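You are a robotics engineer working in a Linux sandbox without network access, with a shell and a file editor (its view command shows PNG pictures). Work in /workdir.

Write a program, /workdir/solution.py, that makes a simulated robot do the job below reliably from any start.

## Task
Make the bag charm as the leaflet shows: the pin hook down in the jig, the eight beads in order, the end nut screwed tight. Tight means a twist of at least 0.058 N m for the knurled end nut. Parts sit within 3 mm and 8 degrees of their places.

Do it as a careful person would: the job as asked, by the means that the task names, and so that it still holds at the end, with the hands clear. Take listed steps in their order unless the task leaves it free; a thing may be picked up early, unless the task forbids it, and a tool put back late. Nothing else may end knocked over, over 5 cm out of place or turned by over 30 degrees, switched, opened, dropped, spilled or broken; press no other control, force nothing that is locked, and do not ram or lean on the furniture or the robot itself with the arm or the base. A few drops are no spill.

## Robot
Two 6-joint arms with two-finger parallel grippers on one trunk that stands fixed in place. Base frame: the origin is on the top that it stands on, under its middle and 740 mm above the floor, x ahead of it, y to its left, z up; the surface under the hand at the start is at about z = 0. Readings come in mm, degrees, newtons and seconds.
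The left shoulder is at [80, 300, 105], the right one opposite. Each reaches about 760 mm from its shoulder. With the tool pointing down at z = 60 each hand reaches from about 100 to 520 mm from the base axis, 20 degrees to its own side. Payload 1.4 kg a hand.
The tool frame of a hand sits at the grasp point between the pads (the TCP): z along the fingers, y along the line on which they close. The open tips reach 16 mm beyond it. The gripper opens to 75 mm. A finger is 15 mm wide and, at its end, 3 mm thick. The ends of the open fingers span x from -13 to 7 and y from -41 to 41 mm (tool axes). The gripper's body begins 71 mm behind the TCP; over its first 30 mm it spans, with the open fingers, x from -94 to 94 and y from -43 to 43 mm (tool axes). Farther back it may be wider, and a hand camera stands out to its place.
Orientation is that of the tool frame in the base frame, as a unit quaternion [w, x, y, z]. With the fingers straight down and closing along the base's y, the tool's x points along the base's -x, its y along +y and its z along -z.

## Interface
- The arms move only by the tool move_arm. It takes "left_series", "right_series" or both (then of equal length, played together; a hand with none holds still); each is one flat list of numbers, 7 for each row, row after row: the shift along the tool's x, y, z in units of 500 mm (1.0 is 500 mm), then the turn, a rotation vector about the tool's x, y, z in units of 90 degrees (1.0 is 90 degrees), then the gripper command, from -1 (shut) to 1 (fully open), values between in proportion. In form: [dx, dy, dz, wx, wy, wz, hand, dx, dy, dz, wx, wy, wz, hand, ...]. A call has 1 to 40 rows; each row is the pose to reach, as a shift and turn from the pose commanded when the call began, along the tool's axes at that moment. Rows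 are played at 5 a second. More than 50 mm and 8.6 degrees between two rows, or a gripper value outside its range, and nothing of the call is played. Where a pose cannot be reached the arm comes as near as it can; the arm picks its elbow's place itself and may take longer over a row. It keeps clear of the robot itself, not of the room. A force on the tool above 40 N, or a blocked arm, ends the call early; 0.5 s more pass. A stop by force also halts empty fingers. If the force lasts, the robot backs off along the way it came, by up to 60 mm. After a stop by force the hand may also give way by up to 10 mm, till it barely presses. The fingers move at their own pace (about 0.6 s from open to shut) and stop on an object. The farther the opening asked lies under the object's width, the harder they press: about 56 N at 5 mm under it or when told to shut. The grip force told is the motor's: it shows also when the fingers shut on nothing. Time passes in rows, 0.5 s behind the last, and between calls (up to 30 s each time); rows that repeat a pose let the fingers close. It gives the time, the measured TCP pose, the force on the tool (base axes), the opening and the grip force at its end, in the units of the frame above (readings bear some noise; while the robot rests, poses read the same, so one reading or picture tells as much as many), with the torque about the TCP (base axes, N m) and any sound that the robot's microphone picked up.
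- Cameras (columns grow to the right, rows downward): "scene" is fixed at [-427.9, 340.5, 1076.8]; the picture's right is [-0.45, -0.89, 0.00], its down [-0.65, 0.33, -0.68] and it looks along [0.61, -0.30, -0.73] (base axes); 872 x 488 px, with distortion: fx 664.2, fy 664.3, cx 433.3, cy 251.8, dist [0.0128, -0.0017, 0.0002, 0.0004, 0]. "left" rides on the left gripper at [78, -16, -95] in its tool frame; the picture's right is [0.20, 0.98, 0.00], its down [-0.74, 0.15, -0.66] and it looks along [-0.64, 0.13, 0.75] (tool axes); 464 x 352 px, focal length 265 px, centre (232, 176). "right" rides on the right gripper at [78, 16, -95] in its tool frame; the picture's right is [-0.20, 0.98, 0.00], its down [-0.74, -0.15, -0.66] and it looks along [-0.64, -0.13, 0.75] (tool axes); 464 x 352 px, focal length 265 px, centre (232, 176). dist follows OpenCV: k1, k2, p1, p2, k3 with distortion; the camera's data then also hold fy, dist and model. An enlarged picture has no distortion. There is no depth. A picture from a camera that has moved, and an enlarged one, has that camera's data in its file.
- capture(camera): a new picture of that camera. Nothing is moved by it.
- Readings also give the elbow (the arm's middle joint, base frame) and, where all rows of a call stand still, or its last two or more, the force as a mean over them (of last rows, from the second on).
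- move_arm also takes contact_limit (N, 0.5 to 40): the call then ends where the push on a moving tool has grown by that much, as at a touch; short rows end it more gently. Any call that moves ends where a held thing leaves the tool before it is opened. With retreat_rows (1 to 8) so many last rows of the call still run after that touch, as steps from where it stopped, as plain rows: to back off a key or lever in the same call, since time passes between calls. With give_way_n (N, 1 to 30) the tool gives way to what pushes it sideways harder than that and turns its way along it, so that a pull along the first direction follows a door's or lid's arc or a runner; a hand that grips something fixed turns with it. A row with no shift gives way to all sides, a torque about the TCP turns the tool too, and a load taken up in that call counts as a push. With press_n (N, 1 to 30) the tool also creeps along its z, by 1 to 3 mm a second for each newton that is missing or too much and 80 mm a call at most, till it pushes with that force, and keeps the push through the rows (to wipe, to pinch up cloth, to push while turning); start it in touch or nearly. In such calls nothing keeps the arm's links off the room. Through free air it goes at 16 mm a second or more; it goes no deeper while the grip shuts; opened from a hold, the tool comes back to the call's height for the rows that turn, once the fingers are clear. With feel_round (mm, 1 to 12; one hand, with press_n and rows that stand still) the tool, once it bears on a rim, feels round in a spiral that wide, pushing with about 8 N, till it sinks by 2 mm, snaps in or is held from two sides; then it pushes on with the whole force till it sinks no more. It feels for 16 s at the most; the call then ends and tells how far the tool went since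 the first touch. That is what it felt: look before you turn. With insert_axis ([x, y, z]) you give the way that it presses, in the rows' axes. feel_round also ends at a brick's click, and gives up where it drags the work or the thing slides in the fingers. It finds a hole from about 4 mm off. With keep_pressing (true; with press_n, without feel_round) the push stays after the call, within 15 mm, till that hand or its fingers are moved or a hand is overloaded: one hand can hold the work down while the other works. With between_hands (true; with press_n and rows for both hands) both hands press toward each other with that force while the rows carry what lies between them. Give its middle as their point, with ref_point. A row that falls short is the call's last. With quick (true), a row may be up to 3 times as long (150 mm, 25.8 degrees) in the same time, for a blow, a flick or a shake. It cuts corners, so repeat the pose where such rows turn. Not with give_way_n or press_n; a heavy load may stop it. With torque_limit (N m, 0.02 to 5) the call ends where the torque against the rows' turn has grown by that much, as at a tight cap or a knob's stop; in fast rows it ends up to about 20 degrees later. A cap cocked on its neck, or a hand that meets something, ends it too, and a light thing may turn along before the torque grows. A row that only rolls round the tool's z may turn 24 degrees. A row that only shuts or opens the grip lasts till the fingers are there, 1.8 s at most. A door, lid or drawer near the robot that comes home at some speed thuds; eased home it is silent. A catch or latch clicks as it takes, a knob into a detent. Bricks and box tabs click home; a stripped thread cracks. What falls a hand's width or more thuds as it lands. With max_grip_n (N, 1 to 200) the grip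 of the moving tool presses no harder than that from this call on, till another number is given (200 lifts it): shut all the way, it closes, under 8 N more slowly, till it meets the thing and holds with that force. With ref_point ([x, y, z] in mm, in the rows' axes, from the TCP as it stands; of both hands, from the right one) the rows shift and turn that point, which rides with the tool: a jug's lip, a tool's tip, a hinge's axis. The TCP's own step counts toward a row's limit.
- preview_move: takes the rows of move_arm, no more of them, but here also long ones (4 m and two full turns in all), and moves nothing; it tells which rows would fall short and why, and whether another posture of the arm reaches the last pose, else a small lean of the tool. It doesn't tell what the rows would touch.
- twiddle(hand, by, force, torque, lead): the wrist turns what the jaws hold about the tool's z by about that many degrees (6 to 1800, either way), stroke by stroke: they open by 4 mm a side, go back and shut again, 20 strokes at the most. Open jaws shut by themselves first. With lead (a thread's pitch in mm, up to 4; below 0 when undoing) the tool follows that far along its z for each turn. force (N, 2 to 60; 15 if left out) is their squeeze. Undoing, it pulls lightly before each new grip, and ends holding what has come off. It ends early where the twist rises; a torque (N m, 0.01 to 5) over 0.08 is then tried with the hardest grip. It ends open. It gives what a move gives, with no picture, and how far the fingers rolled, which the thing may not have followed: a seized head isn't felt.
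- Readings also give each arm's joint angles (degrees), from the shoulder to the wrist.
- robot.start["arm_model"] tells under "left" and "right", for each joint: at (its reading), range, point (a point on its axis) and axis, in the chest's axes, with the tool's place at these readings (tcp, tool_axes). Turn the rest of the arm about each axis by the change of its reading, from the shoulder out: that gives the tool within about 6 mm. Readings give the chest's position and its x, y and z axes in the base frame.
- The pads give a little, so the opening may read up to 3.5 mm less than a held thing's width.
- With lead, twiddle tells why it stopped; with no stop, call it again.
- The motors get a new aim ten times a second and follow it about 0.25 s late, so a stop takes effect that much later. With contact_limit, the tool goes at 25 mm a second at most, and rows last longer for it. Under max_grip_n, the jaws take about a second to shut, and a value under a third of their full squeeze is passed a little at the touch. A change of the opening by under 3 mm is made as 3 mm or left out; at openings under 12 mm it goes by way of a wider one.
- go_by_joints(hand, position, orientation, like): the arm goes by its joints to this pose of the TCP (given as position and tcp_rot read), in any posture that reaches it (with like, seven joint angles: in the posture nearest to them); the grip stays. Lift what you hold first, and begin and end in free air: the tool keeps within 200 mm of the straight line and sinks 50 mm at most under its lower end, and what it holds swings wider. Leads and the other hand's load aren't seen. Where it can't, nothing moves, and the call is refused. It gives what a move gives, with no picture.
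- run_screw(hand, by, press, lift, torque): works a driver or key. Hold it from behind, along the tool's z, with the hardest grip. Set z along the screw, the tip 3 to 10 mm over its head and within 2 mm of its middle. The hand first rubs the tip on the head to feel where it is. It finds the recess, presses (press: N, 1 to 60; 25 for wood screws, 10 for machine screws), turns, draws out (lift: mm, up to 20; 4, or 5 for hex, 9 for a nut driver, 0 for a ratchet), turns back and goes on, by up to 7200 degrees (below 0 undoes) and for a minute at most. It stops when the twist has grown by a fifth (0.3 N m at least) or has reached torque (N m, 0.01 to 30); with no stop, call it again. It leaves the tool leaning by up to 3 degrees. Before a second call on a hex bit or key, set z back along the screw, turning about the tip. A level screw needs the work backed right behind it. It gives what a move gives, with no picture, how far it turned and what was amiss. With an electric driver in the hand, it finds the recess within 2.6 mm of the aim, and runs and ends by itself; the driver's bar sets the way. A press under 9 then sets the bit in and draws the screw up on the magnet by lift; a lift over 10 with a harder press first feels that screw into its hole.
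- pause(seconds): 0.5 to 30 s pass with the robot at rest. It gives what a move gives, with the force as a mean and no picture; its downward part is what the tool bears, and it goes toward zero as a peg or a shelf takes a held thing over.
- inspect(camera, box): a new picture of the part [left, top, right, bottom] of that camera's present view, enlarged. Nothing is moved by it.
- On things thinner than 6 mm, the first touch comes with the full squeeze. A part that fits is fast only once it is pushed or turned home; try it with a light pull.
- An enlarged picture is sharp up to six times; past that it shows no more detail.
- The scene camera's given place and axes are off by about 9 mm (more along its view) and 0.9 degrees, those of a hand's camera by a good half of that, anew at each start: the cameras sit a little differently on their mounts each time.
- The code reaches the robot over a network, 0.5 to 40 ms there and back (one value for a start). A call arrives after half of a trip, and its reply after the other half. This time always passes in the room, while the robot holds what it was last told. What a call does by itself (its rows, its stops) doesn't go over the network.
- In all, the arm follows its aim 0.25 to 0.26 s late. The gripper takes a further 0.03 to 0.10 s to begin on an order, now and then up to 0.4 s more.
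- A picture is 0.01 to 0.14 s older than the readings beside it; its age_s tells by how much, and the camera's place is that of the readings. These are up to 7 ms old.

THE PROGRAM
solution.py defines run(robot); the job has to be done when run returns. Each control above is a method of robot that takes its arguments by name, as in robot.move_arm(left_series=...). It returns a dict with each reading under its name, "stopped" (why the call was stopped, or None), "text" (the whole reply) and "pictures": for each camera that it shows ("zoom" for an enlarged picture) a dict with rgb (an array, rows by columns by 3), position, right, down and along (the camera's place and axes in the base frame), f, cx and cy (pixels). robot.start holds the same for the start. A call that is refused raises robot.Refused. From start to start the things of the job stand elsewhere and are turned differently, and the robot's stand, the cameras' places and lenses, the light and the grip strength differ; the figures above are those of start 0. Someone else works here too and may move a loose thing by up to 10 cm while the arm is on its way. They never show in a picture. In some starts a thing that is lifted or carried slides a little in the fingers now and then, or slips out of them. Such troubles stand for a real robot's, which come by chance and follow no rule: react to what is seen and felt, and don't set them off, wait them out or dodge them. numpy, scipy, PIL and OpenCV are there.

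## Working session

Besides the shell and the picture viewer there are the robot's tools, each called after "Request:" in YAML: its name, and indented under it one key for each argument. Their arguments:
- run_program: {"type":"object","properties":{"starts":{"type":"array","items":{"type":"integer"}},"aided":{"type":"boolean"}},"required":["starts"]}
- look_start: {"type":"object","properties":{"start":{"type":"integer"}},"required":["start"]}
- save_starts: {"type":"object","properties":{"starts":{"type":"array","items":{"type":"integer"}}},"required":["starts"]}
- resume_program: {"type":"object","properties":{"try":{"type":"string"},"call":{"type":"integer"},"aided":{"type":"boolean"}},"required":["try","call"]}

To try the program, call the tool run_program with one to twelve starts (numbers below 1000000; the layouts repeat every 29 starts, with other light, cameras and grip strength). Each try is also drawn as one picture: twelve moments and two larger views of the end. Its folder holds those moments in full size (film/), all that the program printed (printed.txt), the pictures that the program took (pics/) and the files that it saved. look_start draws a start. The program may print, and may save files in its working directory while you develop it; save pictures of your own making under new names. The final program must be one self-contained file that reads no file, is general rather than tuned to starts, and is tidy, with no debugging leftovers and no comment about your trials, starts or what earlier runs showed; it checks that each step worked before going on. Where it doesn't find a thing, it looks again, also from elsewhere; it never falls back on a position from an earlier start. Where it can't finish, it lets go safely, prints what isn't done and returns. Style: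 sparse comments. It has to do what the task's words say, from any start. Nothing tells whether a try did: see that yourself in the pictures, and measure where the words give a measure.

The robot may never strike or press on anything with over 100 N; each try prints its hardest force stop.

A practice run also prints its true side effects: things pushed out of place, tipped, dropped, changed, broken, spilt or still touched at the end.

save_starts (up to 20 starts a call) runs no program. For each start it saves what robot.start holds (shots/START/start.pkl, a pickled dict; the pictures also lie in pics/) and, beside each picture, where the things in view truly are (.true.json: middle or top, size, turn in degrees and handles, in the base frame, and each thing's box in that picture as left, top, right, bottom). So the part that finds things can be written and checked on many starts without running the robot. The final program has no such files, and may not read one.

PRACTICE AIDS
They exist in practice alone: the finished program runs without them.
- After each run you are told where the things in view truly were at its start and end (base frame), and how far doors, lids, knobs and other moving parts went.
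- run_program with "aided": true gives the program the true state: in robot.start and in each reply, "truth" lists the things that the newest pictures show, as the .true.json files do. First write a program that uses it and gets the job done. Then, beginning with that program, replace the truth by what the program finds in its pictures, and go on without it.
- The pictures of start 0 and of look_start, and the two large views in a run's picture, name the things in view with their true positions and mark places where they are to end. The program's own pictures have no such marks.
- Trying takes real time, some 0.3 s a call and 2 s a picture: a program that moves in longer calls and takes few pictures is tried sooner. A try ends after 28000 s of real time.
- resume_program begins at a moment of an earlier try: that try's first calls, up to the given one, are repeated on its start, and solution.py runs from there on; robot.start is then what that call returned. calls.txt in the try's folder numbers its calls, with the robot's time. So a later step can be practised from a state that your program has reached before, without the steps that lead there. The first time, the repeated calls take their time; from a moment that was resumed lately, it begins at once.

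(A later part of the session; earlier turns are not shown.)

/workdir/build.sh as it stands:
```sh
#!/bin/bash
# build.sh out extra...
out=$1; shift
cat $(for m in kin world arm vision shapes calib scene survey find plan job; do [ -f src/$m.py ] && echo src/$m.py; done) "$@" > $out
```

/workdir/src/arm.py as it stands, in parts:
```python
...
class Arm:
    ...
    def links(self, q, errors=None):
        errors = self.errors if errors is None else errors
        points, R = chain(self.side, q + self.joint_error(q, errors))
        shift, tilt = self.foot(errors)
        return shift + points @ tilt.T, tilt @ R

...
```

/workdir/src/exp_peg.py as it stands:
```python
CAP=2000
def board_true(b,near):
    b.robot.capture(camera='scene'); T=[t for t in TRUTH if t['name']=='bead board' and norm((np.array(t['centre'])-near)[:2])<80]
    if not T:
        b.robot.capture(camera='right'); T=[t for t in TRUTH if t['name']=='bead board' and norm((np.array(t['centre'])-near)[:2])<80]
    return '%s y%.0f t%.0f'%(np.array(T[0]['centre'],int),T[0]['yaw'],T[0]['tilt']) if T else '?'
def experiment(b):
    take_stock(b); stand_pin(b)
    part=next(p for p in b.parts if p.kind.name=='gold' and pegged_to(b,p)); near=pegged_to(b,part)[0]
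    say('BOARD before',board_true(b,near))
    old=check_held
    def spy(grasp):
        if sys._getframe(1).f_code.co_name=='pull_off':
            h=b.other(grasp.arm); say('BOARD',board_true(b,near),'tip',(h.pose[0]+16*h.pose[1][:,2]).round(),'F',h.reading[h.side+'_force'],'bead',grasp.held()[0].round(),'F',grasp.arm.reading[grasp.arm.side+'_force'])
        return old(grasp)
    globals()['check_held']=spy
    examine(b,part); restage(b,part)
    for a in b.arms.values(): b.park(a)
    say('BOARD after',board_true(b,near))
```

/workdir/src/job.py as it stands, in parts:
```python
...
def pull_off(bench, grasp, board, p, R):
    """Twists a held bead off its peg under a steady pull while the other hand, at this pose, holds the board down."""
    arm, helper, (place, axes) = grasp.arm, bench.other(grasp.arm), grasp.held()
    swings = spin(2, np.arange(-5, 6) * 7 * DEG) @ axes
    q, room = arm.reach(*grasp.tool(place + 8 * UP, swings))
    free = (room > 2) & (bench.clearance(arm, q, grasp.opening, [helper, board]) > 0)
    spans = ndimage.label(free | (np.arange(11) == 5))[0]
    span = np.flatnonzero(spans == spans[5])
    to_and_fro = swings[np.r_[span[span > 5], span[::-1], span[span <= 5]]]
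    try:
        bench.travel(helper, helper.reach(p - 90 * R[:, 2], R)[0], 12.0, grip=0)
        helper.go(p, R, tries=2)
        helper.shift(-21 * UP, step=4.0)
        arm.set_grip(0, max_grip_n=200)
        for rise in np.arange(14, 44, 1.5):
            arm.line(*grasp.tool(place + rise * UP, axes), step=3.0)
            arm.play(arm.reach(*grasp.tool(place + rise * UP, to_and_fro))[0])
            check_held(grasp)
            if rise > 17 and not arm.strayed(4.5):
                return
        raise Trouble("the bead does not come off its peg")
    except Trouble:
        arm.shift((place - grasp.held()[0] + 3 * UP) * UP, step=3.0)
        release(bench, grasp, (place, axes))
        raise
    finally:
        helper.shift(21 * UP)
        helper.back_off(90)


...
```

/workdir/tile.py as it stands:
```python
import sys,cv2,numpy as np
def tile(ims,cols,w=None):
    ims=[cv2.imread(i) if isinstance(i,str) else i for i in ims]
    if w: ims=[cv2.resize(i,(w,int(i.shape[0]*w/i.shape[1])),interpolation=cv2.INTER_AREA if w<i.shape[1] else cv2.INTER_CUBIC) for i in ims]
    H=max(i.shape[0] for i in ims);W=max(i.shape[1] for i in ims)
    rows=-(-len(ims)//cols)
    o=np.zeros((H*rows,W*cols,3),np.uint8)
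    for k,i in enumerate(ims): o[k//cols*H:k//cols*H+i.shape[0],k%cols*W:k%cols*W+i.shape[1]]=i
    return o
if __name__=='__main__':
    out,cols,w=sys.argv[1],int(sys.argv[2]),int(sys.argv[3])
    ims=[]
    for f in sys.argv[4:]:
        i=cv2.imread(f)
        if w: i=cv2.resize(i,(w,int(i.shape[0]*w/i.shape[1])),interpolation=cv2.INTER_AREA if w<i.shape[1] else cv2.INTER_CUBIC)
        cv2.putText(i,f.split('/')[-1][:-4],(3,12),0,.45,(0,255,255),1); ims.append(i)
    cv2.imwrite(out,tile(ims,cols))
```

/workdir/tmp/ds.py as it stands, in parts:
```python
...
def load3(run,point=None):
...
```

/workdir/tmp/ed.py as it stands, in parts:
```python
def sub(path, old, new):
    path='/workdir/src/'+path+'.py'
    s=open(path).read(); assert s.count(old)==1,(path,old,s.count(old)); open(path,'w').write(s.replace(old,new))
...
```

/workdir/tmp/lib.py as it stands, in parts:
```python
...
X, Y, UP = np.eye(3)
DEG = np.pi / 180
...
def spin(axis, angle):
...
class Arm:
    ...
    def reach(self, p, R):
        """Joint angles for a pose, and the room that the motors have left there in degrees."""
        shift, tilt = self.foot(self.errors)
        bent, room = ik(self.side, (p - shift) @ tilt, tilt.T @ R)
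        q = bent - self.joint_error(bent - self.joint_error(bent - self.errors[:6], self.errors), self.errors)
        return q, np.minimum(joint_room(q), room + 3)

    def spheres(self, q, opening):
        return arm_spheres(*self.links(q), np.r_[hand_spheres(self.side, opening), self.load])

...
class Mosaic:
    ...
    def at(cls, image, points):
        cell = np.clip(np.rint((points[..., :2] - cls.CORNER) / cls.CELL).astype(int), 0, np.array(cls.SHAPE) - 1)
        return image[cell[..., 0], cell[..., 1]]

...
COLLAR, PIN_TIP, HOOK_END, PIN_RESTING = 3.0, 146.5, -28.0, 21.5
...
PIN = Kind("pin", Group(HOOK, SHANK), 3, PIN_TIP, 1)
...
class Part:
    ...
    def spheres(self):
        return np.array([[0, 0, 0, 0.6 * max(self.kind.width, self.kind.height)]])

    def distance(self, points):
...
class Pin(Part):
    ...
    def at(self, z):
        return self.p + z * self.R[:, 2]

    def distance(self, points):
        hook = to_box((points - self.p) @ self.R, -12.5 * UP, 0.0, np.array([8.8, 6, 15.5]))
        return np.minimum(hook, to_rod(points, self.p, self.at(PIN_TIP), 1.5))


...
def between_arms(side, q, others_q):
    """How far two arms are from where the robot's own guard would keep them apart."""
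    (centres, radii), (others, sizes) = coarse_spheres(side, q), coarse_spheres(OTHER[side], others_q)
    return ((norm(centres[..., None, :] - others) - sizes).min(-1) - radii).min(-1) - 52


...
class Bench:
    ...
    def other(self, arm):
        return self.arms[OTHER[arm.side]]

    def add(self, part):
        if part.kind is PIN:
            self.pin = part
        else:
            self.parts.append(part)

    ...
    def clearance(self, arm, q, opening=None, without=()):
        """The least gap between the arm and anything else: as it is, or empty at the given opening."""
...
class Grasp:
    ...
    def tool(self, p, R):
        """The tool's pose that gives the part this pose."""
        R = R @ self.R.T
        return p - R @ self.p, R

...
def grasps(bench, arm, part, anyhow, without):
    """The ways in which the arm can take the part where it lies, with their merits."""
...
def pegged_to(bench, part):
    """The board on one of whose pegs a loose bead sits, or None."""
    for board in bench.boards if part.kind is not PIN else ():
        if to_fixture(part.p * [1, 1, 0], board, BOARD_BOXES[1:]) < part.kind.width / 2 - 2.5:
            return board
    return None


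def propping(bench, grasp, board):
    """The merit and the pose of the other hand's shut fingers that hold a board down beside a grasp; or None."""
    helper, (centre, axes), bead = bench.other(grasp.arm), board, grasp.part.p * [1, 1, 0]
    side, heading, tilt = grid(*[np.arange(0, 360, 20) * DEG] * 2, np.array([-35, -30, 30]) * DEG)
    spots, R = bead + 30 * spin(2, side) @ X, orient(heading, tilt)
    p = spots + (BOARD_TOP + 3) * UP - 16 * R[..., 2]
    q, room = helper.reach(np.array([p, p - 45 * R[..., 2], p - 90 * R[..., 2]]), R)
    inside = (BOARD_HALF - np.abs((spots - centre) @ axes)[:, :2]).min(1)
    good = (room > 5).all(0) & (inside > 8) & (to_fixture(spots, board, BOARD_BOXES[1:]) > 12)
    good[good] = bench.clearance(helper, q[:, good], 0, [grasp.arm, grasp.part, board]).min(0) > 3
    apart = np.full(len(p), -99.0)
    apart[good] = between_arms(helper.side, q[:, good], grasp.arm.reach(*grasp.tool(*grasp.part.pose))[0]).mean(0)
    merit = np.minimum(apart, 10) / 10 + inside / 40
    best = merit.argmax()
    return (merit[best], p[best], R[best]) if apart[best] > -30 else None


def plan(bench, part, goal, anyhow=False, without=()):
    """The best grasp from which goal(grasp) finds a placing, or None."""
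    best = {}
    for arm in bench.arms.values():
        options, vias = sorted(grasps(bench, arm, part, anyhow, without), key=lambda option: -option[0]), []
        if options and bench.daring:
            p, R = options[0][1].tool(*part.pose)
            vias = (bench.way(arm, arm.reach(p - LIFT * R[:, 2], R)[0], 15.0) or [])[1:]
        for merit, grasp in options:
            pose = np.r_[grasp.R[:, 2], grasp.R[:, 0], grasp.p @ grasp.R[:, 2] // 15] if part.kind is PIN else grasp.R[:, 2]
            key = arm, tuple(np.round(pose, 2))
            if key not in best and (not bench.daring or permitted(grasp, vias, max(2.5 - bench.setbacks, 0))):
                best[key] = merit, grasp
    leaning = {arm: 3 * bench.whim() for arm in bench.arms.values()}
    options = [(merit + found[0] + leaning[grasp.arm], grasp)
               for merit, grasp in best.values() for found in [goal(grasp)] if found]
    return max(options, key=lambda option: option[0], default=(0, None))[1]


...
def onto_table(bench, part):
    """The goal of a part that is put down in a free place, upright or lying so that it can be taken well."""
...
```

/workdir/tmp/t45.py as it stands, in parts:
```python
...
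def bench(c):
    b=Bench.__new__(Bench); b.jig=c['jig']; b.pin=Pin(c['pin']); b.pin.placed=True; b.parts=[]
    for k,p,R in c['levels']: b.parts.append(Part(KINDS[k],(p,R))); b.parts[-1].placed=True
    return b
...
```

```bash
cd /workdir && sed -n 60,120p runs/063_start2121/out.txt; cat tmp/ds.py; cat src/kin.py src/world.py
```

```text
 383 c207      AT [('left', [306.3, -144.5, 44.1], [-0.252, -0.219, 0.933, -0.134]), ('right', [321.7, -154.4, 25.1], [-0.231, 0.716, 0.6, 0.271])]
 386 c208    TEXT move_arm stops so far: 1
 387 c209    TEXT move_arm stops so far: 1
 389 c211    TEXT move_arm stops so far: 1
 390 c212    TEXT pause stops so far: 1
 390 c212    STRAYED left 29.3 mm 9.2 deg rows 5 [-47.54  63.38  30.33  80.13  28.6  -72.13] [-47.6   62.82  30.99  87.02  33.23 -73.76]
 391 c213    TEXT move_arm stops so far: 1
 392 c214    TEXT pause stops so far: 1
 392 c214    STRAYED right 23.0 mm 5.1 deg rows 3 [  0.34   1.68 140.07  26.9  -35.63 105.9 ] [  1.28   1.92 140.95  30.65 -33.51 105.03]
 394 c216    TEXT move_arm stops so far: 1
 395 c217    TEXT pause stops so far: 1
 395 c217    STRAYED right 10.7 mm 5.6 deg rows 9 [-13.9   -4.35 128.05  60.82 -39.53  85.18] [-11.32  -5.92 128.87  59.24 -34.26  89.8 ]
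 395 c217   take(grasp(left hp[-1.5  0.  14. ] axis[ 0.57  0.   -0.82] open34) ([314.73 -80.96  -0.02],arr)) TROUBLE stopped in row 8 (left hand): the arm was blocked; the commanded pose is now the measured one
 395 c217  restage(gold@[ 291.6 -135.9   14.5] z[-0.  0.  1.]) TROUBLE stopped in row 8 (left hand): the arm was blocked; the commanded pose is now the measured one
 395 c217 Traceback (most recent call last):
  File "solution.py", line 3121, in run
    try: globals().get('experiment',finish)(b)
         ~~~~~~~~~~~~~~~~~~~~~~~~~~~~~~~~~~^^^
  File "solution.py", line 3141, in experiment
    examine(b,part); restage(b,part)
                     ~~~~~~~^^^^^^^^
  File "solution.py", line 3030, in traced
    try: r = fn(*a, **k); say(pad + head, '->', brief(r)); return r
             ~~^^^^^^^^^
  File "solution.py", line 2653, in restage
    take(bench, grasp, board)
    ~~~~^^^^^^^^^^^^^^^^^^^^^
  File "solution.py", line 3030, in traced
    try: r = fn(*a, **k); say(pad + head, '->', brief(r)); return r
             ~~^^^^^^^^^
  File "solution.py", line 2293, in take
    pull_off(bench, grasp, board, *prop[1:])
    ~~~~~~~~^^^^^^^^^^^^^^^^^^^^^^^^^^^^^^^^
  File "solution.py", line 2259, in pull_off
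    arm.play(arm.reach(*grasp.tool(place + rise * UP, to_and_fro))[0])
    ~~~~~~~~^^^^^^^^^^^^^^^^^^^^^^^^^^^^^^^^^^^^^^^^^^^^^^^^^^^^^^^^^^
  File "solution.py", line 3041, in logged_play
    why = _play(self, joints, *a, **k); p, R = self.read_pose()
  File "solution.py", line 373, in play
    raise Trouble(why or "the arm did not get to a pose")
<run_path>.Trouble: stopped in row 8 (left hand): the arm was blocked; the commanded pose is now the measured one

 395 c217 END rss 435.364 cpu 69.350789328
import sys,pickle,json,time,types,glob;sys.path.insert(0,'/workdir');sys.path.insert(0,'/workdir/tmp')
from tile import tile
from lib import *
import lib
np.set_printoptions(precision=2,suppress=True,linewidth=200)
RUNS={int(r.split('start')[1]):r for r in glob.glob('/workdir/runs/00[78]_start*')}
NAME={'gold':'gold','teal':'teal','white':'white','large':'orange','purple':'purple','knurled':'nut','pink':'pink','green':'green','black':'black'}
def things(s):
    T=[]
    for c in ('scene','left','right'):
        for t in json.load(open(f'/workdir/shots/{s%29}/pics/000_{c}.true.json'))['things']:
            if not any(u['name']==t['name'] and u['centre']==t['centre'] for u in T): T.append(t)
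    return T
def truth(s):
    T=things(s)
    return [(NAME[t['name'].split()[0]],np.array(t['centre']),t['tilt'],t['yaw']) for t in T if t['name'].split()[0] in NAME]
def load(s):
    D=pickle.load(open(RUNS[s]+'/log.pkl','rb'))
    b=Bench(types.SimpleNamespace(start=D['start'])); cams={c.side:c for c in b.cameras}; V=[]
    for e in D['log']:
        if e['tag']=='survey': b.note_table(cams[e['side']],cv2.imdecode(e['png'],1))
    for e in D['log']:
        v=View.__new__(View); v.camera=cams[e['side']]; v.table=np.median(b.tables[e['side']],0); v.rgb=cv2.imdecode(e['png'],1); v.f=e['f']; v.centre=e['centre']; v.size=np.array(v.rgb.shape[1::-1]); v.joints=e['joints']; v.fields={}
        v.hands=[]
        for arm,(c,r) in zip(b.arms.values(),e['arms']):
            op=e.get('opening',75); H=hand_spheres(arm.side,op)[:,:3]; C=c[:len(H)]
            R=Rotation.align_vectors(C-C.mean(0),H-H.mean(0))[0].as_matrix(); p=C.mean(0)-R@H.mean(0)
            v.hands.append((arm,v.joints if arm is v.camera else ik(arm.side,p,R)[0],op))
        v.update(); v.e=e; v.tag=e['tag']; V.append(v)
    b.leaflet,_=find_leaflet([V[0]]); b.leaflet_doubt=30
    return b,V
def draw(v,shape,pose,im=None,col=(0,255,0),k=1):
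    if im is None: im=cv2.resize(v.rgb[...,::-1],None,fx=k,fy=k,interpolation=cv2.INTER_CUBIC)
    for u in seen_edges(v,shape,pose)[1]*k: im[int(u[1]):int(u[1])+1+(k>1),int(u[0]):int(u[0])+1+(k>1)]=col
    return im
def crop(im,uv,r,w=200):
    return cv2.resize(cv2.getRectSubPix(im,(int(2*r),int(2*r)),(float(uv[0]),float(uv[1]))),(w,w),interpolation=cv2.INTER_CUBIC)
def rough(s):
    b,V=load(s)
    b.tips=[t for t in [fingertip(v,v.e['s']) for v in V if v.tag=='finger' and v.e['s']] if t]
    blobs=[(v,k,uv) for v in V if v.tag in('tile','survey') for k,uv,_ in colour_blobs(v,b.hidden(v))]
    beads=calibrate_roughly(b.cameras,blobs,b.tips)
    for v in V: v.update()
    return b,V,beads
def fine(b,V,beads,use_truth=None,dist=False):
    S=[]
    for v in V:
        if v.tag not in('blob','tile'): continue
        for k,m in beads:
            p=m.state[:3]
            if not v.inside(v.project(p),14*v.f/v.depth(p)): continue
            poses=[(p,spin(2,a*DEG)) for a in (np.arange(0,90,10) if k.name in('purple','green') else [0])]
            f=search(v,k.shape,poses,6,[20,20,20,.01,.01,1] if v.tag=='blob' else [5,5,5,.01,.01,1],count=2)
            if f is None or f.score<.35: continue
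            s=Sighting(v,m,v.project(f.p),.5,distance=norm(f.p-v.eye) if dist and v.tag=='blob' else None); s.view=v; s.fit=f; s.kind=k; S.append(s)
    for k,m in beads: m.level=rest_level(k,m.state[2]-2); m.doubt=.5
    adjust(b.cameras,S,b.tips)
    for v in V: v.update()
    return S
def cal(s):
    b,V=load(s); C=pickle.load(open(f'/workdir/tmp/cal{s}.pkl','rb'))
    for c,e in zip(b.cameras,C['errors']): c.errors=e
    for v in V: v.update()
    return b,V,C
def load2(run):
    D=pickle.load(open(glob.glob(f'/workdir/runs/{run}')[0]+'/log.pkl','rb')); S=D['state']
    b=Bench(types.SimpleNamespace(start=D['start'])); cams={c.side:c for c in b.cameras}; V=[]
    for c,e in zip(b.cameras,S['errors']): c.errors=e
    b.leaflet,b.leaflet_doubt,b.boards,b.jig,b.rest,b.tables=[S[k] for k in('leaflet','doubt','boards','jig','rest','tables')]
    b.parts=[Part(KINDS[k],(p,R)) for k,p,R in S['parts']]
    for e in D['log']:
        v=View.__new__(View); v.camera=cams[e['side']]; v.table=e['table']; v.rgb=cv2.imdecode(e['png'],1); v.f=e['f']; v.centre=e['centre']; v.size=np.array(v.rgb.shape[1::-1]); v.joints=e['joints']; v.fields={}
        v.hands=[(cams[s],q,o) for s,q,o in e['hands']]; v.update(); v.e=e; v.tag=e['tag']; V.append(v)
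    b.D=D
    return b,V
def bgr(v): return v.rgb[...,::-1].copy()
def restore(b,S):
    for c,e in zip(b.cameras,S['errors']): c.errors=e
    b.leaflet,b.leaflet_doubt,b.boards,b.jig,b.rest,b.tables=[S[k] for k in('leaflet','doubt','boards','jig','rest','tables')]
    b.parts=[Part(KINDS[k],(p,R)) for k,p,R in S['parts']]
    for p,f in zip(b.parts,S['flags']): vars(p).update(f)
    b.pin=None if S['pin'] is None else Pin(S['pin'])
    if b.pin: vars(b.pin).update(S['pinflags'])
    for s,a in b.arms.items(): a.aim,a.grip,a.reading=S['arms'][s]
    vars(b).update(S.get('more',{}))
def load3(run,point=None):
    D=pickle.load(open(glob.glob('/workdir/runs/'+run.replace('_','_start'))[0]+'/log.pkl','rb'))
    b=Bench(types.SimpleNamespace(start=D['start'])); cams={c.side:c for c in b.cameras}; V=[]
    restore(b,D['state'] if point is None else [s for n,s in D['points'] if n==point][-1])
    for e in D['log']:
        v=View.__new__(View); v.camera=cams[e['side']]; v.table=e['table']; v.rgb=cv2.imdecode(e['png'],1); v.f=e['f']; v.centre=e['centre']; v.size=np.array(v.rgb.shape[1::-1]); v.joints=e['joints']; v.fields={}
        v.hands=[(cams[s],q,o) for s,q,o in e['hands']]; v.update(); v.e=e; v.tag=e['tag']; V.append(v)
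    b.D=D
    return b,V
def wides(V): return [v for v in V if v.tag=='scene_tiles'][:9]+[v for v in V if v.tag=='look_round' and v.f<300]
"""Makes the beaded bag charm: pin into the jig, eight beads in order, end nut tight.

Lengths are in mm and angles in radians, unless a name or a call says degrees.
"""
import itertools
import re

import cv2
import numpy as np
from scipy import ndimage
from scipy.optimize import least_squares
from scipy.spatial.transform import Rotation

SIDE = {"left": 1, "right": -1}
OTHER = {"left": "right", "right": "left"}
DOWN = np.diag([-1.0, 1.0, -1.0])
X, Y, UP = np.eye(3)
DEG = np.pi / 180


class Trouble(Exception):
    """A step did not work."""


# ---------------------------------------------------------------- geometry

def spin(axis, angle):
    angle = np.asarray(angle, float)
    i, j = (axis + 1) % 3, (axis + 2) % 3
    R = np.zeros(angle.shape + (3, 3))
    R[..., axis, axis] = 1
    R[..., i, i] = R[..., j, j] = np.cos(angle)
    R[..., j, i] = np.sin(angle)
    R[..., i, j] = -np.sin(angle)
    return R


def norm(v):
    return np.linalg.norm(v, axis=-1)


def unit(v):
    v = np.asarray(v, float)
    return v / np.maximum(norm(v), 1e-9)[..., None]


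def turn(vector):
    return Rotation.from_rotvec(vector).as_matrix()


def rotvec(R):
    return Rotation.from_matrix(R).as_rotvec()


def across(v, direction):
    return v - (v @ direction) * direction


def meeting_point(eyes, rays):
    flat = [np.eye(3) - np.outer(ray, ray) for ray in rays]
    return np.linalg.solve(sum(flat), sum(P @ eye for P, eye in zip(flat, eyes)))


def wrap(angle, period=2 * np.pi):
    return (angle + period / 2) % period - period / 2


def bearing(v):
    return np.arctan2(v[..., 1], v[..., 0])


def angle_between(a, b):
    return np.arccos(np.clip(np.sum(unit(a) * unit(b), -1), -1, 1))


def axes_along(z):
    """The least turn that brings the vertical to z."""
    axis = np.cross(UP, z)
    return turn((unit(axis) if norm(axis) > 1e-9 else X) * angle_between(UP, z))


def orient(heading, tilt):
    """Tool axes: the closing line level, the fingers leaning ahead by tilt."""
    return spin(2, heading) @ spin(1, -np.asarray(tilt)) @ DOWN


def grid(*ranges):
    return [g.ravel() for g in np.meshgrid(*ranges, indexing="ij")]


# -------------------------------------------------------------- kinematics

UPPER_ARM = np.array([0, 0, 264.0])
FOREARM = np.array([245.0, 0, 60])
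WRIST = np.array([0, 0, -74.0])
HAND = np.array([-44, 0, -166.3])


def shoulder(side):
    return np.array([60.0, 300.0 * SIDE[side], 105.0])


def chain(side, q):
    """Shoulder, elbow, wrist, wrist centre and TCP, and the tool's axes."""
    q = np.moveaxis(np.asarray(q, float), -1, 0)
    R = spin(2, q[0])
    points = [shoulder(side) + R @ (20 * X)]
    for pitch, link in ((q[1], UPPER_ARM), (q[2] - np.pi / 2, FOREARM), (q[3] - np.pi / 2, WRIST)):
        R = R @ spin(1, pitch)
        points.append(points[-1] + R @ link)
    R = R @ spin(0, -q[4]) @ spin(2, -q[5])
    points.append(points[-1] + R @ HAND)
    return np.stack(points, -2), R @ DOWN


def fk(side, q):
    points, R = chain(side, q)
    return points[..., 4, :], R


def ik(side, p, R):
    """Joint angles for a pose, and their least distance from a limit in degrees."""
    R = R @ DOWN
    c = p - R @ HAND - shoulder(side)
    yaw = bearing(c)
    M = spin(2, -yaw) @ R
    pitch = np.arctan2(M[..., 0, 2], M[..., 2, 2])
    x = norm(c[..., :2]) - 20 - WRIST[2] * np.sin(pitch)
    z = c[..., 2] - WRIST[2] * np.cos(pitch)
    upper, fore = norm(UPPER_ARM), norm(FOREARM)
    stretch = (x * x + z * z - upper ** 2 - fore ** 2) / (2 * upper * fore)
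    bend = np.arccos(np.clip(stretch, -1, 1))
    lean = np.arctan2(x, z) - np.arctan2(fore * np.sin(bend), upper + fore * np.cos(bend))
    elbow = bend + np.arctan2(FOREARM[2], FOREARM[0])
    q = np.stack([yaw, lean, elbow, pitch + np.pi - lean - elbow,
                  np.arcsin(np.clip(M[..., 1, 2], -1, 1)), -np.arctan2(M[..., 1, 0], M[..., 1, 1])], -1)
    return q, joint_room(q)


def joint_room(q):
    low, high = np.array([[-148, -88, 24, -88, -88, -118], [148, 118, 175, 88, 88, 118]])
    return np.minimum(q / DEG - low, high - q / DEG).min(-1)


def gravity_load(side, q):
    """Rough torque of the arm's weight about each joint, in N m."""
    points, R = chain(side, q)
    q = np.asarray(q)
    level = spin(2, q[..., 0]) @ Y
    wrist_axis = -spin(2, q[..., 0]) @ spin(1, q[..., 1:4].sum(-1) - np.pi) @ X
    axes = [level, level, level, wrist_axis, R[..., 2]]
    P = np.moveaxis(points, -2, 0)
    masses = [(1.4, (P[0] + P[1]) / 2), (1.0, (P[1] + P[2]) / 2), (0.45, (P[2] + P[3]) / 2),
              (0.4, P[3] + R @ [0, 0, 20]), (0.6, P[3] + R @ [8, 0, 90])]
    load = [sum(m * np.sum(np.cross(c - P[min(j, 3)], -UP) * axes[j], -1) for m, c in masses[j:])
            for j in range(5)]
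    return 9.81e-3 * np.stack([0 * load[0]] + load, -1)


# --------------------------------------------------------------- obstacles

LEAFLET_WIDTH, LEAFLET_LENGTH, LEAFLET_LEAN = 420.0, 297.0, 27 * DEG
# the camera mast and the arms' feet, as rods with a radius
POSTS = [(0 * UP, 44 * UP, 48), (0 * UP, np.array([-90.0, 0, 700]), 36)]
POSTS += [(shoulder(side) * [1, 1, 0], shoulder(side), 48) for side in SIDE]


def hand_spheres(side, opening):
    """The gripper as rows of x, y, z and radius in the tool's axes."""
    finger = [(14.4, (-3.5, 0.5, 4.4), 1.6), (10, (-7, -1, 4.6), 1.9), (5, (-11.5, -3.5, 4.6), 2.2),
              (-1, (-16, -6, 4.3), 2.6), (-8, (-20, -8, 3.5), 3.5), (-17, (-23, -10, 2), 6),
              (-30, (-30, -15, 0), 9), (-48, (-44, -23, -2), 13), (-64, (-84, -63, -33, -3), 13)]
    rows = [(x, s * (opening / 2 + r), z, r) for z, xs, r in finger for x in xs for s in (-1, 1)]
    rows += [(x, y, -86, 19) for x in (-77, -55, -33, -11) for y in (-26, 0, 26)]
    rows += [(-44, 0, -120, 34), (-44, 0, -166, 42), (85, -17 * SIDE[side], -104, 17),
             (50, -11 * SIDE[side], -110, 11), (15, -7 * SIDE[side], -115, 11)]
    return np.array(rows, float)


def arm_spheres(points, R, hand):
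    """Centres and radii of spheres that cover an arm: the hand's, those of the wrist's motor, and ten on the links."""
    upper, fore, wrist = np.moveaxis(np.diff(points[..., :4, None, :], axis=-3), -3, 0)
    outward = unit(np.cross(wrist, np.cross(upper, fore)))
    centres = [points[..., 4:, :] + hand[:, :3] @ np.swapaxes(R, -1, -2),
               points[..., 3:4, :] + np.array([[42], [72]]) * outward - 0.05 * wrist]
    radii = [hand[:, 3], [34, 34]]
    for link, shares, radius in ((2, (0, 0.5), 44), (1, (0, 0.2, 0.4, 0.6, 0.8), 44), (0, (0.3, 0.55, 0.8), 38)):
        a, b = points[..., link:link + 1, :], points[..., link + 1:link + 2, :]
        centres.append(a + np.array(shares)[:, None] * (b - a))
        radii.append([radius] * len(shares))
    return np.concatenate(centres, -2), np.concatenate(radii)


def to_box(points, centre, yaw, half):
    d = np.abs((points - centre) @ spin(2, yaw)) - half
    return norm(np.maximum(d, 0)) + np.minimum(d.max(-1), 0)


def to_rod(points, a, b, radius):
    along = np.clip((points - a) @ (b - a) / max((b - a) @ (b - a), 1e-9), 0, 1)
    return norm(points - a - along[..., None] * (b - a)) - radius


def to_feet(points, plate=20.0):
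    plates = [to_box(points, shoulder(side) * [1, 1, 0], 0.0, np.array([37, 102, plate])) for side in SIDE]
    return np.min(plates + [to_rod(points, *post) for post in POSTS], 0)


def to_leaflet(points, foot, yaw):
    """The leaflet's lower edge runs along its x through foot; it leans back toward its y."""
    x, y, z = np.moveaxis((points - foot) @ spin(2, yaw), -1, 0)
    d = np.stack([z * np.sin(LEAFLET_LEAN) - y * np.cos(LEAFLET_LEAN), np.abs(x) - LEAFLET_WIDTH / 2,
                  z - LEAFLET_LENGTH * np.cos(LEAFLET_LEAN)], -1)
    return norm(np.maximum(d, 0)) + np.minimum(d.max(-1), 0)


def find_path(start, goal, clearance, margin):
    """Joint-space corners of a short way that keeps the margin, except near its ends; None if there is none."""
    ends = clearance(np.array([start, goal])) - 1.0
    low, high = np.array([[-140, -68, 35, -80, -70, -100], [140, 100, 166, 80, 70, 100]]) * DEG

    def free_share(a, b):
        q = np.linspace(a, b, int(np.abs(b - a).sum() / ((3 if ends.min() > 9 else 1.5) * DEG)) + 2)
        away = np.maximum(np.abs(q[:, None] - [start, goal]).max(2) - DEG, 0)
        return max(np.cumprod(clearance(q) >= np.minimum(margin, (ends + 140 * away).min(1))).sum() - 1, 0) / (len(q) - 1)

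    def raised(q, by):
        return np.clip(q + by * np.array([0, -1.0, 0.2, 0.3, 0, 0]), low, high)

    def grow(tree, target):
        """Extends the nearest of the tree's ways toward the target; tells whether it got there."""
        way = min(tree, key=lambda way: norm(way[-1] - target))
        share = free_share(way[-1], target)
        if share == 1 or share * norm(target - way[-1]) > 4 * DEG:
            tree.append(way + [target if share == 1 else way[-1] + 0.8 * share * (target - way[-1])])
        return share == 1

    def shortened(path):
        far = next((i for i in range(len(path) - 1, 1, -1) if free_share(path[0], path[i]) == 1), 1)
        return path[:1] + (shortened(path[far:]) if far + 1 < len(path) else path[-1:])

    ways = [[]]
    for by in np.array([6, 12, 20, 30, 45]) * DEG:
        ways += [[raised((start + goal) / 2, by)], [raised(start, by), raised(goal, by)]]
    for path in ([start, *vias, goal] for vias in ways):
        if all(free_share(a, b) == 1 for a, b in zip(path, path[1:])):
            return path
    rng, trees = np.random.default_rng(0), ([[start]], [[goal]])
    for attempt in range(300):
        tree, other = trees[::-1] if attempt % 2 else trees
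        size, spread = len(tree), rng.uniform(5, 30) * DEG
        grow(tree, raised(tree[rng.integers(size)][-1] + rng.normal(0, spread, 6), spread / 2))
        if len(tree) > size and grow(other, tree[-1][-1]):
            return shortened(trees[0][-1] + trees[1][-1][-2::-1])
    return None
```

```bash
cd /workdir && ./build.sh tmp/lib.py && cat > tmp/u1.py <<'E'
from ds import *
import sys
for s in (2034,2063,2092,2121,2150,2179):
    b,V=load3('063_%d'%s,'stand_pin1')
    part=next(p for p in b.parts if p.kind.name=='gold' and pegged_to(b,p)); board=pegged_to(b,part)
    staging=onto_table(b,part)
    goal=lambda g: staging(g) and propping(b,g,board)
    print(s,'pin',b.pin.p,'bead',part.p)
    for side,arm in b.arms.items():
        G=sorted(grasps(b,arm,part,False,()),key=lambda o:-o[0])
        best=None;seen=set()
        for m,g in G:
            key=tuple(np.round(g.R[:,2],2))
            if key in seen: continue
            seen.add(key)
            f=goal(g)
            if f and (best is None or m+f[0]>best[0]): best=(m+f[0],m,f[0],g,f)
        if best is None: print('  ',side,len(G),None); continue
        g=best[3]; place,axes=part.pose
        swings=spin(2,np.arange(-5,6)*7*DEG)@axes
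        q,room=arm.reach(*g.tool(place+8*UP,swings))
        helper=b.other(arm)
        hq=helper.reach(*best[4][1:])[0]
        c,r=arm.spheres(q,g.opening)
        print('  ',side,len(G),np.round(best[:3],2),'q',(q[5]/DEG).round())
        print('      room',room.round()); print('      clear',b.clearance(arm,q,g.opening,[helper,board,part]).round())
        print('      pin',(b.pin.distance(c)-r).min(-1).round()); print('      apart',between_arms(side,q,hq).round())
E
python tmp/u1.py; grep -h "plan(gold" runs/063_*/out.txt
```

```text
2034 pin [282.04 153.18  33.54] bead [ 294.48 -136.4    15.18]
   left 234 [ 0.69  2.33 -1.64] q [-56.  24. 104.   8.  25.  23.]
      room [43. 45. 49. 53. 58. 63. 68. 67. 66. 66. 66.]
      clear [20. 20. 20. 20. 20. 20. 20. 20. 20. 20. 20.]
      pin [ 92.  94.  96.  95.  95.  97. 100. 104. 109. 115. 121.]
      apart [-57. -54. -51. -48. -46. -44. -43. -43. -43. -43. -43.]
   right 658 [ 1.44  2.58 -1.14] q [  4.  11. 131.  44. -39.  83.]
      room [-15.  -4.   6.  17.  26.  35.  37.  31.  25.  20.  15.]
      clear [15. 15. 15. 15. 15. 15. 15. 15. 15. 15. 15.]
      pin [267. 269. 271. 273. 275. 272. 270. 268. 266. 265. 263.]
      apart [-44. -46. -47. -49. -50. -52. -54. -56. -58. -60. -62.]
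2063 pin [282.53 152.97  33.55] bead [ 295.59 -136.96   15.16]
   left 230 [ 1.08  2.33 -1.25] q [-68.  23. 105.   7. -17. -23.]
      room [67. 66. 66. 67. 68. 70. 65. 60. 56. 52. 49.]
      clear [19. 19. 19. 19. 19. 19. 19. 19. 19. 19. 19.]
      pin [105. 110. 116. 122. 129. 136. 143. 150. 154. 154. 150.]
      apart [-65. -69. -71. -69. -65. -59. -53. -47. -40. -43. -48.]
   right 658 None
2092 pin [280.2  152.45  33.55] bead [ 292.3  -137.02   15.2 ]
   left 237 [ 1.05  1.96 -0.91] q [-79.  35.  95.  31. -35. 114.]
      room [-40. -31. -23. -14.  -5.   4.  14.  23.  26.  14.  -4.]
      clear [ 15.  15.  15.  15.  15.  15.  15. -16. -53. -68. -61.]
      pin [121. 134. 146. 158. 163. 160. 156. 152. 148. 144. 141.]
      apart [-40. -39. -38. -39. -41. -46. -51. -54. -56. -59. -60.]
   right 660 [ 1.53  2.34 -0.81] q [ 19. -16. 146.  18. -33. -39.]
      room [21. 21. 22. 24. 26. 29. 32. 36. 40. 39. 29.]
      clear [20. 20. 20. 20. 20. 20. 20. 20. 20. 20. 20.]
      pin [248. 250. 252. 255. 257. 261. 264. 268. 271. 269. 266.]
      apart [-45. -43. -41. -40. -40. -40. -40. -42. -45. -47. -46.]
2121 pin [279.03 152.53  33.55] bead [ 291.46 -136.86   14.96]
   left 222 [ 1.    1.83 -0.83] q [-79.  35.  94.  31. -35. 114.]
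      room [-40. -31. -23. -14.  -5.   4.  14.  23.  26.  14.  -3.]
      clear [ 15.  15.  15.  15.  15.  15.  15. -15. -52. -67. -60.]
      pin [122. 135. 146. 159. 164. 161. 157. 153. 149. 145. 142.]
      apart [-39. -38. -37. -37. -40. -45. -49. -52. -55. -58. -58.]
   right 638 None
2150 pin [281.4  152.63  33.54] bead [ 294.34 -136.69   14.63]
   left 170 [ 0.23  2.3  -2.07] q [ -46.   44.   76.   51.   38. -100.]
      room [-15. -12.   2.  15.  26.  18.   9.   0.  -9. -17. -26.]
      clear [ 2.  3.  6.  1.  3. 10.  9.  6.  6.  6.  9.]
      pin [20. 17. 14. 38. 53. 64. 65. 68. 65. 65. 65.]
      apart [-51. -37. -46. -41. -37. -35. -35. -35. -34. -33. -32.]
   right 582 None
2179 pin [283.06 152.39  33.55] bead [ 295.31 -137.72   15.1 ]
   left 226 [-0.19  2.38 -2.58] q [ -46.   44.   76.   51.   38. -100.]
      room [-15. -12.   1.  15.  26.  18.   9.   0.  -9. -18. -26.]
      clear [ 3.  4.  6.  2.  4. 11. 10.  7.  7.  7.  9.]
      pin [20. 16. 13. 36. 52. 64. 65. 68. 65. 65. 66.]
      apart [-48. -41. -51. -47. -42. -42. -41. -41. -40. -39. -38.]
   right 660 None
 327 c192   plan(gold@[ 294.4 -137.    14.5] z[-0.  0.  1.]) -> grasp(right hp[-1.5  0.  14. ] axis[ 0.64  0.   -0.77] open34)
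 332 c181   plan(gold@[ 295.  -137.4   14.5] z[-0.  0.  1.]) -> grasp(left hp[-1.5  0.  14. ] axis[ 0.64  0.   -0.77] open34)
 467 c279   plan(gold@[ 293.5 -135.3   14.5] z[0. 0. 1.]) -> grasp(right hp[-1.5  0.  14. ] axis[ 0.64  0.   -0.77] open34)
 326 c186   plan(gold@[ 291.6 -135.9   14.5] z[-0.  0.  1.]) -> grasp(left hp[-1.5  0.  14. ] axis[ 0.57  0.   -0.82] open34)
 301 c176   plan(gold@[ 292.6 -136.9   14.5] z[-0.  0.  1.]) -> grasp(left hp[-1.5  0.  14. ] axis[ 0.64  0.   -0.77] open34)
 315 c177   plan(gold@[ 294.7 -137.5   14.5] z[0. 0. 1.]) -> grasp(left hp[-1.5  0.  14. ] axis[ 0.57  0.   -0.82] open34)
```

```bash
cd /workdir && cp -r src tmp/src_v13 && cat > tmp/e60.py <<'E'
from ed import *
sub('src/job.py','''    swings = spin(2, np.arange(-5, 6) * 7 * DEG) @ axes
    q, room = arm.reach(*grasp.tool(place + 8 * UP, swings))
    free = (room > 2) & (bench.clearance(arm, q, grasp.opening, [helper, board]) > 0)
    spans = ndimage.label(free | (np.arange(11) == 5))[0]
    span = np.flatnonzero(spans == spans[5])
    to_and_fro = swings[np.r_[span[span > 5], span[::-1], span[span <= 5]]]
''','''    yaws = free_swings(bench, grasp, board)
    to_and_fro = spin(2, np.r_[yaws[yaws > 0], yaws[::-1], yaws[yaws <= 0]]) @ axes
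''')
sub('src/plan.py','''def propping(bench, grasp, board):
''','''def free_swings(bench, grasp, board):
    """The row of yaws, to both sides, by which the hand is free to turn a bead on its peg."""
    arm, (place, axes), yaws = grasp.arm, grasp.part.pose, np.arange(-5, 6) * 7 * DEG
    q, room = arm.reach(*grasp.tool(place + 8 * UP, spin(2, yaws) @ axes))
    free = (room > 2) & (bench.clearance(arm, q, grasp.opening, [bench.other(arm), board, grasp.part]) > 12)
    rows = ndimage.label(free | (yaws == 0))[0]
    return yaws[rows == rows[yaws == 0]]


def propping(bench, grasp, board):
''')
sub('src/plan.py','''    merit = np.minimum(apart, 10) / 10 + inside / 40
''','''    merit = np.minimum(apart, 10) / 10 + inside / 40 + 0.3 * min(len(free_swings(bench, grasp, board)), 9)
''')
sub('src/plan.py','''    best = {}
    for arm in bench.arms.values():
        options, vias''','''    best, by_heading = {}, part.kind is PIN or pegged_to(bench, part)
    for arm in bench.arms.values():
        options, vias''')
sub('src/plan.py','''            pose = np.r_[grasp.R[:, 2], grasp.R[:, 0], grasp.p @ grasp.R[:, 2] // 15] if part.kind is PIN else grasp.R[:, 2]
''','''            pose = np.r_[grasp.R[:, 2], grasp.R[:, 0], grasp.p @ grasp.R[:, 2] // 15] if by_heading else grasp.R[:, 2]
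''')
E
PYTHONPATH=tmp python tmp/e60.py && ./build.sh tmp/lib.py && cat > tmp/u2.py <<'E'
from ds import *
import sys
for s in map(int,sys.argv[1:]):
    b,V=load3('063_%d'%s,'stand_pin1')
    part=next(p for p in b.parts if p.kind.name=='gold' and pegged_to(b,p)); board=pegged_to(b,part)
    t=time.time()
    staging=onto_table(b,part)
    goal=lambda g: staging(g) and propping(b,g,board)
    g=plan(b,part,goal); arm=g.arm; f=goal(g)
    place,axes=part.pose
    yaws=free_swings(b,g,board)
    q,room=arm.reach(*g.tool(place+8*UP,spin(2,yaws)@axes))
    helper=b.other(arm); hq=helper.reach(*f[1:])[0]; c,r=arm.spheres(q,g.opening)
    print(s,arm.side,'%.0fs'%(time.time()-t),'merit %.2f'%f[0],'yaws',(yaws/DEG).round(),'q',(q[len(q)//2]/DEG).round(),'hq',(hq/DEG).round(),'\n   pin',(b.pin.distance(c)-r).min(-1).round(),'apart',between_arms(arm.side,q,hq).round())
E
for s in 2034 2063 2092 2121 2150 2179; do python tmp/u2.py $s & done; wait; nproc
```

```text
2Traceback (most recent call last):
  File "/workdir/tmp/e60.py", line 2, in <module>
    sub('src/job.py','''    swings = spin(2, np.arange(-5, 6) * 7 * DEG) @ axes
    ~~~^^^^^^^^^^^^^^^^^^^^^^^^^^^^^^^^^^^^^^^^^^^^^^^^^^^^^^^^^^^^^^^^^^^^^^^^
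        q, room = arm.reach(*grasp.tool(place + 8 * UP, swings))
        ^^^^^^^^^^^^^^^^^^^^^^^^^^^^^^^^^^^^^^^^^^^^^^^^^^^^^^^^
    ...<5 lines>...
        to_and_fro = spin(2, np.r_[yaws[yaws > 0], yaws[::-1], yaws[yaws <= 0]]) @ axes
        ^^^^^^^^^^^^^^^^^^^^^^^^^^^^^^^^^^^^^^^^^^^^^^^^^^^^^^^^^^^^^^^^^^^^^^^^^^^^^^^
    ''')
    ^^^^
  File "/workdir/tmp/ed.py", line 3, in sub
    s=open(path).read(); assert s.count(old)==1,(path,old,s.count(old)); open(path,'w').write(s.replace(old,new))
      ~~~~^^^^^^
FileNotFoundError: [Errno 2] No such file or directory: '/workdir/src/src/job.py.py'
python3.13: can't open file '/workdir/tmp/u2.py': [Errno 2] No such file or directory
python3.13: can't open file '/workdir/tmp/u2.py': [Errno 2] No such file or directory
python3.13: can't open file '/workdir/tmp/u2.py': [Errno 2] No such file or directory
python3.13: can't open file '/workdir/tmp/u2.py': [Errno 2] No such file or directory
python3.13: can't open file '/workdir/tmp/u2.py': [Errno 2] No such file or directory
python3.13: can't open file '/workdir/tmp/u2.py': [Errno 2] No such file or directory
```

```bash
cd /workdir && sed -i "s#'src/job.py'#'job'#; s#'src/plan.py'#'plan'#" tmp/e60.py && PYTHONPATH=tmp python tmp/e60.py && ./build.sh tmp/lib.py; cat > tmp/u2.py <<'E'
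from ds import *
import sys
for s in map(int,sys.argv[1:]):
    b,V=load3('063_%d'%s,'stand_pin1')
    part=next(p for p in b.parts if p.kind.name=='gold' and pegged_to(b,p)); board=pegged_to(b,part)
    t=time.process_time()
    staging=onto_table(b,part)
    goal=lambda g: staging(g) and propping(b,g,board)
    g=plan(b,part,goal); arm=g.arm; f=goal(g)
    place,axes=part.pose
    yaws=free_swings(b,g,board)
    q,room=arm.reach(*g.tool(place+8*UP,spin(2,yaws)@axes))
    helper=b.other(arm); hq=helper.reach(*f[1:])[0]; c,r=arm.spheres(q,g.opening)
    print(s,arm.side,'%.0fs'%(time.process_time()-t),'merit %.2f'%f[0],'yaws',(yaws/DEG).round(),'q',(q[len(q)//2]/DEG).round(),'hq',(hq/DEG).round(),'\n   pin',(b.pin.distance(c)-r).min(-1).round(),'apart',between_arms(arm.side,q,hq).round())
E
python tmp/u2.py 2034 2063 2092 & python tmp/u2.py 2121 2150 2179; wait
```

```text
2121 right 83s merit 1.63 yaws [-21. -14.  -7.   0.   7.  14.  21.  28.  35.] q [  4.  16. 125.  51. -39.  74.] hq [ -44.   34.   97.   36.   36. -110.] 
   pin [271. 273. 274. 272. 270. 268. 266. 264. 263.] apart [-47. -49. -51. -52. -54. -56. -58. -60. -63.]
2150 right 75s merit 1.75 yaws [-21. -14.  -7.   0.   7.  14.  21.  28.  35.] q [  4.  17. 124.  51. -39.  75.] hq [ -44.   33.   97.   35.   37. -109.] 
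   pin [271. 273. 274. 272. 270. 268. 266. 264. 263.] apart [-43. -44. -46. -48. -50. -51. -53. -56. -58.]
2179 right 80s merit 1.80 yaws [-35. -28. -21. -14.  -7.   0.   7.  14.  21.  28.  35.] q [ 19. -15. 146.  17. -33. -39.] hq [ -45.   33.   97.   35.   37. -110.] 
   pin [248. 250. 253. 255. 258. 261. 265. 268. 272. 270. 266.] apart [-45. -43. -41. -39. -39. -40. -40. -42. -44. -45. -48.]
2034 right 84s merit 1.81 yaws [-35. -28. -21. -14.  -7.   0.   7.  14.  21.  28.  35.] q [ 20. -15. 146.  17. -33. -39.] hq [ -44.   33.   97.   35.   36. -109.] 
   pin [248. 250. 252. 255. 258. 261. 264. 268. 271. 269. 266.] apart [-46. -44. -42. -41. -40. -40. -40. -41. -44. -45. -47.]
2063 right 81s merit 1.49 yaws [-21. -14.  -7.   0.   7.  14.  21.  28.  35.] q [  4.  16. 125.  51. -39.  75.] hq [ -44.   34.   97.   36.   36. -109.] 
   pin [271. 273. 275. 273. 271. 269. 267. 265. 264.] apart [-48. -50. -52. -53. -55. -57. -59. -61. -63.]
2092 right 81s merit 1.89 yaws [-35. -28. -21. -14.  -7.   0.   7.  14.  21.  28.  35.] q [ 19. -16. 146.  18. -33. -39.] hq [ -45.   33.   97.   36.   36. -110.] 
   pin [248. 250. 252. 255. 257. 261. 264. 268. 271. 269. 266.] apart [-45. -43. -41. -40. -40. -40. -40. -42. -45. -47. -46.]
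```

```bash
cd /workdir && cat > tmp/u3.py <<'E'
from ds import *
b,V=load3('063_2121','stand_pin1')
arm=b.arms['left']
for hq in ([-44,34,97,36,36,-110],[-46.56,44.63,74.34,54.49,34.61,-100.22]):
    q=np.array(hq)*DEG
    c,r=arm.spheres(q,0)
    d=b.pin.distance(c)-r
    print(d.min().round(),d.argmin()-len(d),d[-12:].round(), arm.links(q)[0].round())
print(b.pin.at(PIN_TIP))
E
python tmp/u3.py; sed -n '/plan(gold/,$p' runs/063_start2034/out.txt | cut -c1-220 | head -50
```

```text
52.0 -5 [160. 189. 102. 105. 126.  88.  60.  52.  69. 152. 123. 117.] [[ 87. 286. 104.]
 [189. 181. 324.]
 [349.  26. 205.]
 [358.  18. 132.]
 [293. -95.  20.]]
67.0 -7 [214. 243. 164. 162.  87.  67.  68.  89. 124. 141. 101.  83.] [[  86.  286.  104.]
 [ 210.  148.  293.]
 [ 375.  -29.  223.]
 [ 378.  -31.  149.]
 [ 296. -125.   31.]]
[279.03 152.54 180.05]
 327 c192   plan(gold@[ 294.4 -137.    14.5] z[-0.  0.  1.]) -> grasp(right hp[-1.5  0.  14. ] axis[ 0.64  0.   -0.77] open34)
 338 c195    refit(gold@[ 294.4 -137.    14.5] z[-0.  0.  1.] (v130)) -> None
 340 c198       go right [ 297.1 -154.9   37.7] err [0.5 1.  0.6] F [2.2, -1.8, -1.5] open 33.9
 341 c199    refit(gold@[ 294.3 -137.6   14.5] z[0. 0. 1.] (v130,v131)) -> None
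 344 c202       go right [ 295.3 -144.2   26.1] err [-0.4  0.4  0.5] F [-3.9, 0.6, 0.8] open 33.9
 347 c203       shut right 25 -> 16.8
 353 c204       shut left None -> 0.0
 372 c207       go left [293.7 -99.5  26.1] err [-0.6 -0.7  2. ] F [3.3, 3.2, 6.0] open 0.0
 379 c209    STRAYED left 20.0 mm 2.7 deg rows 7 [ -44.29   34.26   98.21   32.74   38.88 -109.51] [ -44.71   35.75   99.18   30.55   36.09 -109.66]
 382 c210       shut right 200 -> 16.4
 390 c212    STRAYED right 12.2 mm 3.5 deg rows 7 [  3.97  10.19 131.64  43.   -36.21  83.77] [  3.77   9.76 131.43  44.39 -39.61  83.64]
 401 c214    STRAYED right 13.0 mm 4.2 deg rows 18 [  3.66   9.53 131.76  42.97 -35.6   83.94] [  3.77   9.76 131.43  44.39 -39.61  83.64]
 402 c215 BOARD [325 -94   9] y-87 t1 tip [ 287. -111.    9.] F [0.1, 10.5, 27.7] bead [ 298. -145.   18.] F [0.2, -2.4, -4.7]
 405 c217    STRAYED right 13.7 mm 4.2 deg rows 2 [  3.73   9.56 131.59  43.35 -35.53  83.93] [  3.77   9.54 131.28  44.77 -39.61  83.64]
 415 c219    STRAYED right 13.4 mm 4.2 deg rows 18 [  3.56   9.38 131.6   43.57 -35.56  83.66] [  3.77   9.54 131.28  44.77 -39.61  83.64]
 416 c220 BOARD [325 -95   9] y-88 t1 tip [ 287. -111.    9.] F [0.1, 10.5, 27.7] bead [ 297. -145.   19.] F [0.1, -1.8, -2.0]
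 419 c222    STRAYED right 13.8 mm 4.3 deg rows 2 [  3.74   9.31 131.43  43.87 -35.42  83.84] [  3.77   9.32 131.12  45.14 -39.61  83.64]
 430 c224    STRAYED right 13.2 mm 3.8 deg rows 18 [  3.5    9.24 131.58  44.07 -35.83  83.48] [  3.77   9.32 131.12  45.14 -39.61  83.64]
 430 c225 BOARD [324 -95  10] y-88 t1 tip [ 287. -111.    9.] F [0.1, 10.5, 27.7] bead [ 296. -145.   21.] F [-2.0, -2.7, -3.3]
 435 c227    STRAYED right 14.0 mm 4.1 deg rows 2 [  3.67   9.26 131.3   44.52 -35.57  83.52] [  3.76   9.11 130.96  45.52 -39.61  83.64]
 446 c229    STRAYED right 13.4 mm 4.4 deg rows 18 [  3.75   9.35 130.77  45.32 -35.25  83.33] [  3.76   9.11 130.96  45.52 -39.61  83.64]
 447 c230 BOARD [324 -96  10] y-88 t2 tip [ 287. -111.    9.] F [0.1, 10.5, 27.7] bead [ 295. -145.   22.] F [-2.5, -2.6, -4.0]
 451 c232    STRAYED right 14.1 mm 4.3 deg rows 2 [  3.72   9.33 130.66  45.58 -35.32  83.26] [  3.76   8.9  130.79  45.9  -39.61  83.64]
 462 c234    STRAYED right 14.0 mm 4.1 deg rows 18 [  3.54   8.93 131.11  45.2  -35.51  83.42] [  3.76   8.9  130.79  45.9  -39.61  83.64]
 462 c235 BOARD [323 -97  11] y-88 t2 tip [ 287. -111.    9.] F [0.1, 10.5, 27.7] bead [ 295. -146.   23.] F [0.4, -4.2, -4.8]
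 476 c240 BOARD [323 -97  11] y-88 t2 tip [ 287. -111.    9.] F [0.1, 10.5, 27.7] bead [ 295. -146.   24.] F [-1.6, -2.5, -3.8]
 492 c245 BOARD [323 -98  11] y-89 t2 tip [ 287. -111.    9.] F [0.1, 10.5, 27.7] bead [ 294. -147.   25.] F [-2.3, -2.7, -4.4]
 508 c250 BOARD [323 -98  11] y-88 t2 tip [ 287. -111.    9.] F [0.1, 10.5, 27.7] bead [ 295. -147.   26.] F [-1.8, -3.9, -3.1]
 524 c255 BOARD [323 -99  12] y-88 t3 tip [ 287. -111.    9.] F [0.1, 10.5, 27.7] bead [ 295. -147.   27.] F [-2.0, -3.8, -5.7]
 536 c259 BOARD [324 -99   8] y-88 t0 tip [ 287. -111.    9.] F [0.1, 10.5, 27.7] bead [ 294. -136.   41.] F [-1.7, 1.0, 0.3]
 545 c265   take(grasp(right hp[-1.5  0.  14. ] axis[ 0.64  0.   -0.77] open34) ([317.98 -80.48  -0.02],arr)) -> None
 548 c266    carry(grasp(right hp[-2.6 -0.2 14.1] axis[ 0.64  0.01 -0.76] open34)) -> (arr,[ 170.   -109.47    6.69])
 552 c268       go right [ 173.1 -114.5   19.7] err [ 0.2 -0.3 -0.1] F [-1.8, -0.2, 0.9] open 16.4
 553 c271   put_down(grasp(right hp[-2.6 -0.2 14.1] axis[ 0.64  0.01 -0.76] open34)) -> None
 553 c271  restage(gold@[ 294.4 -137.    14.5] z[-0.  0.  1.]) -> None
 556 c272  park(left) -> None
 558 c273  park(right) -> None
 559 c274 BOARD after [323 -97   8] y-89 t0
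 559 c274 END rss 431.732 cpu 73.960823379
```

```bash
cd /workdir && ./build.sh solution.py src/dev.py src/full.py src/exp_peg.py
```

```text
(no output)
```

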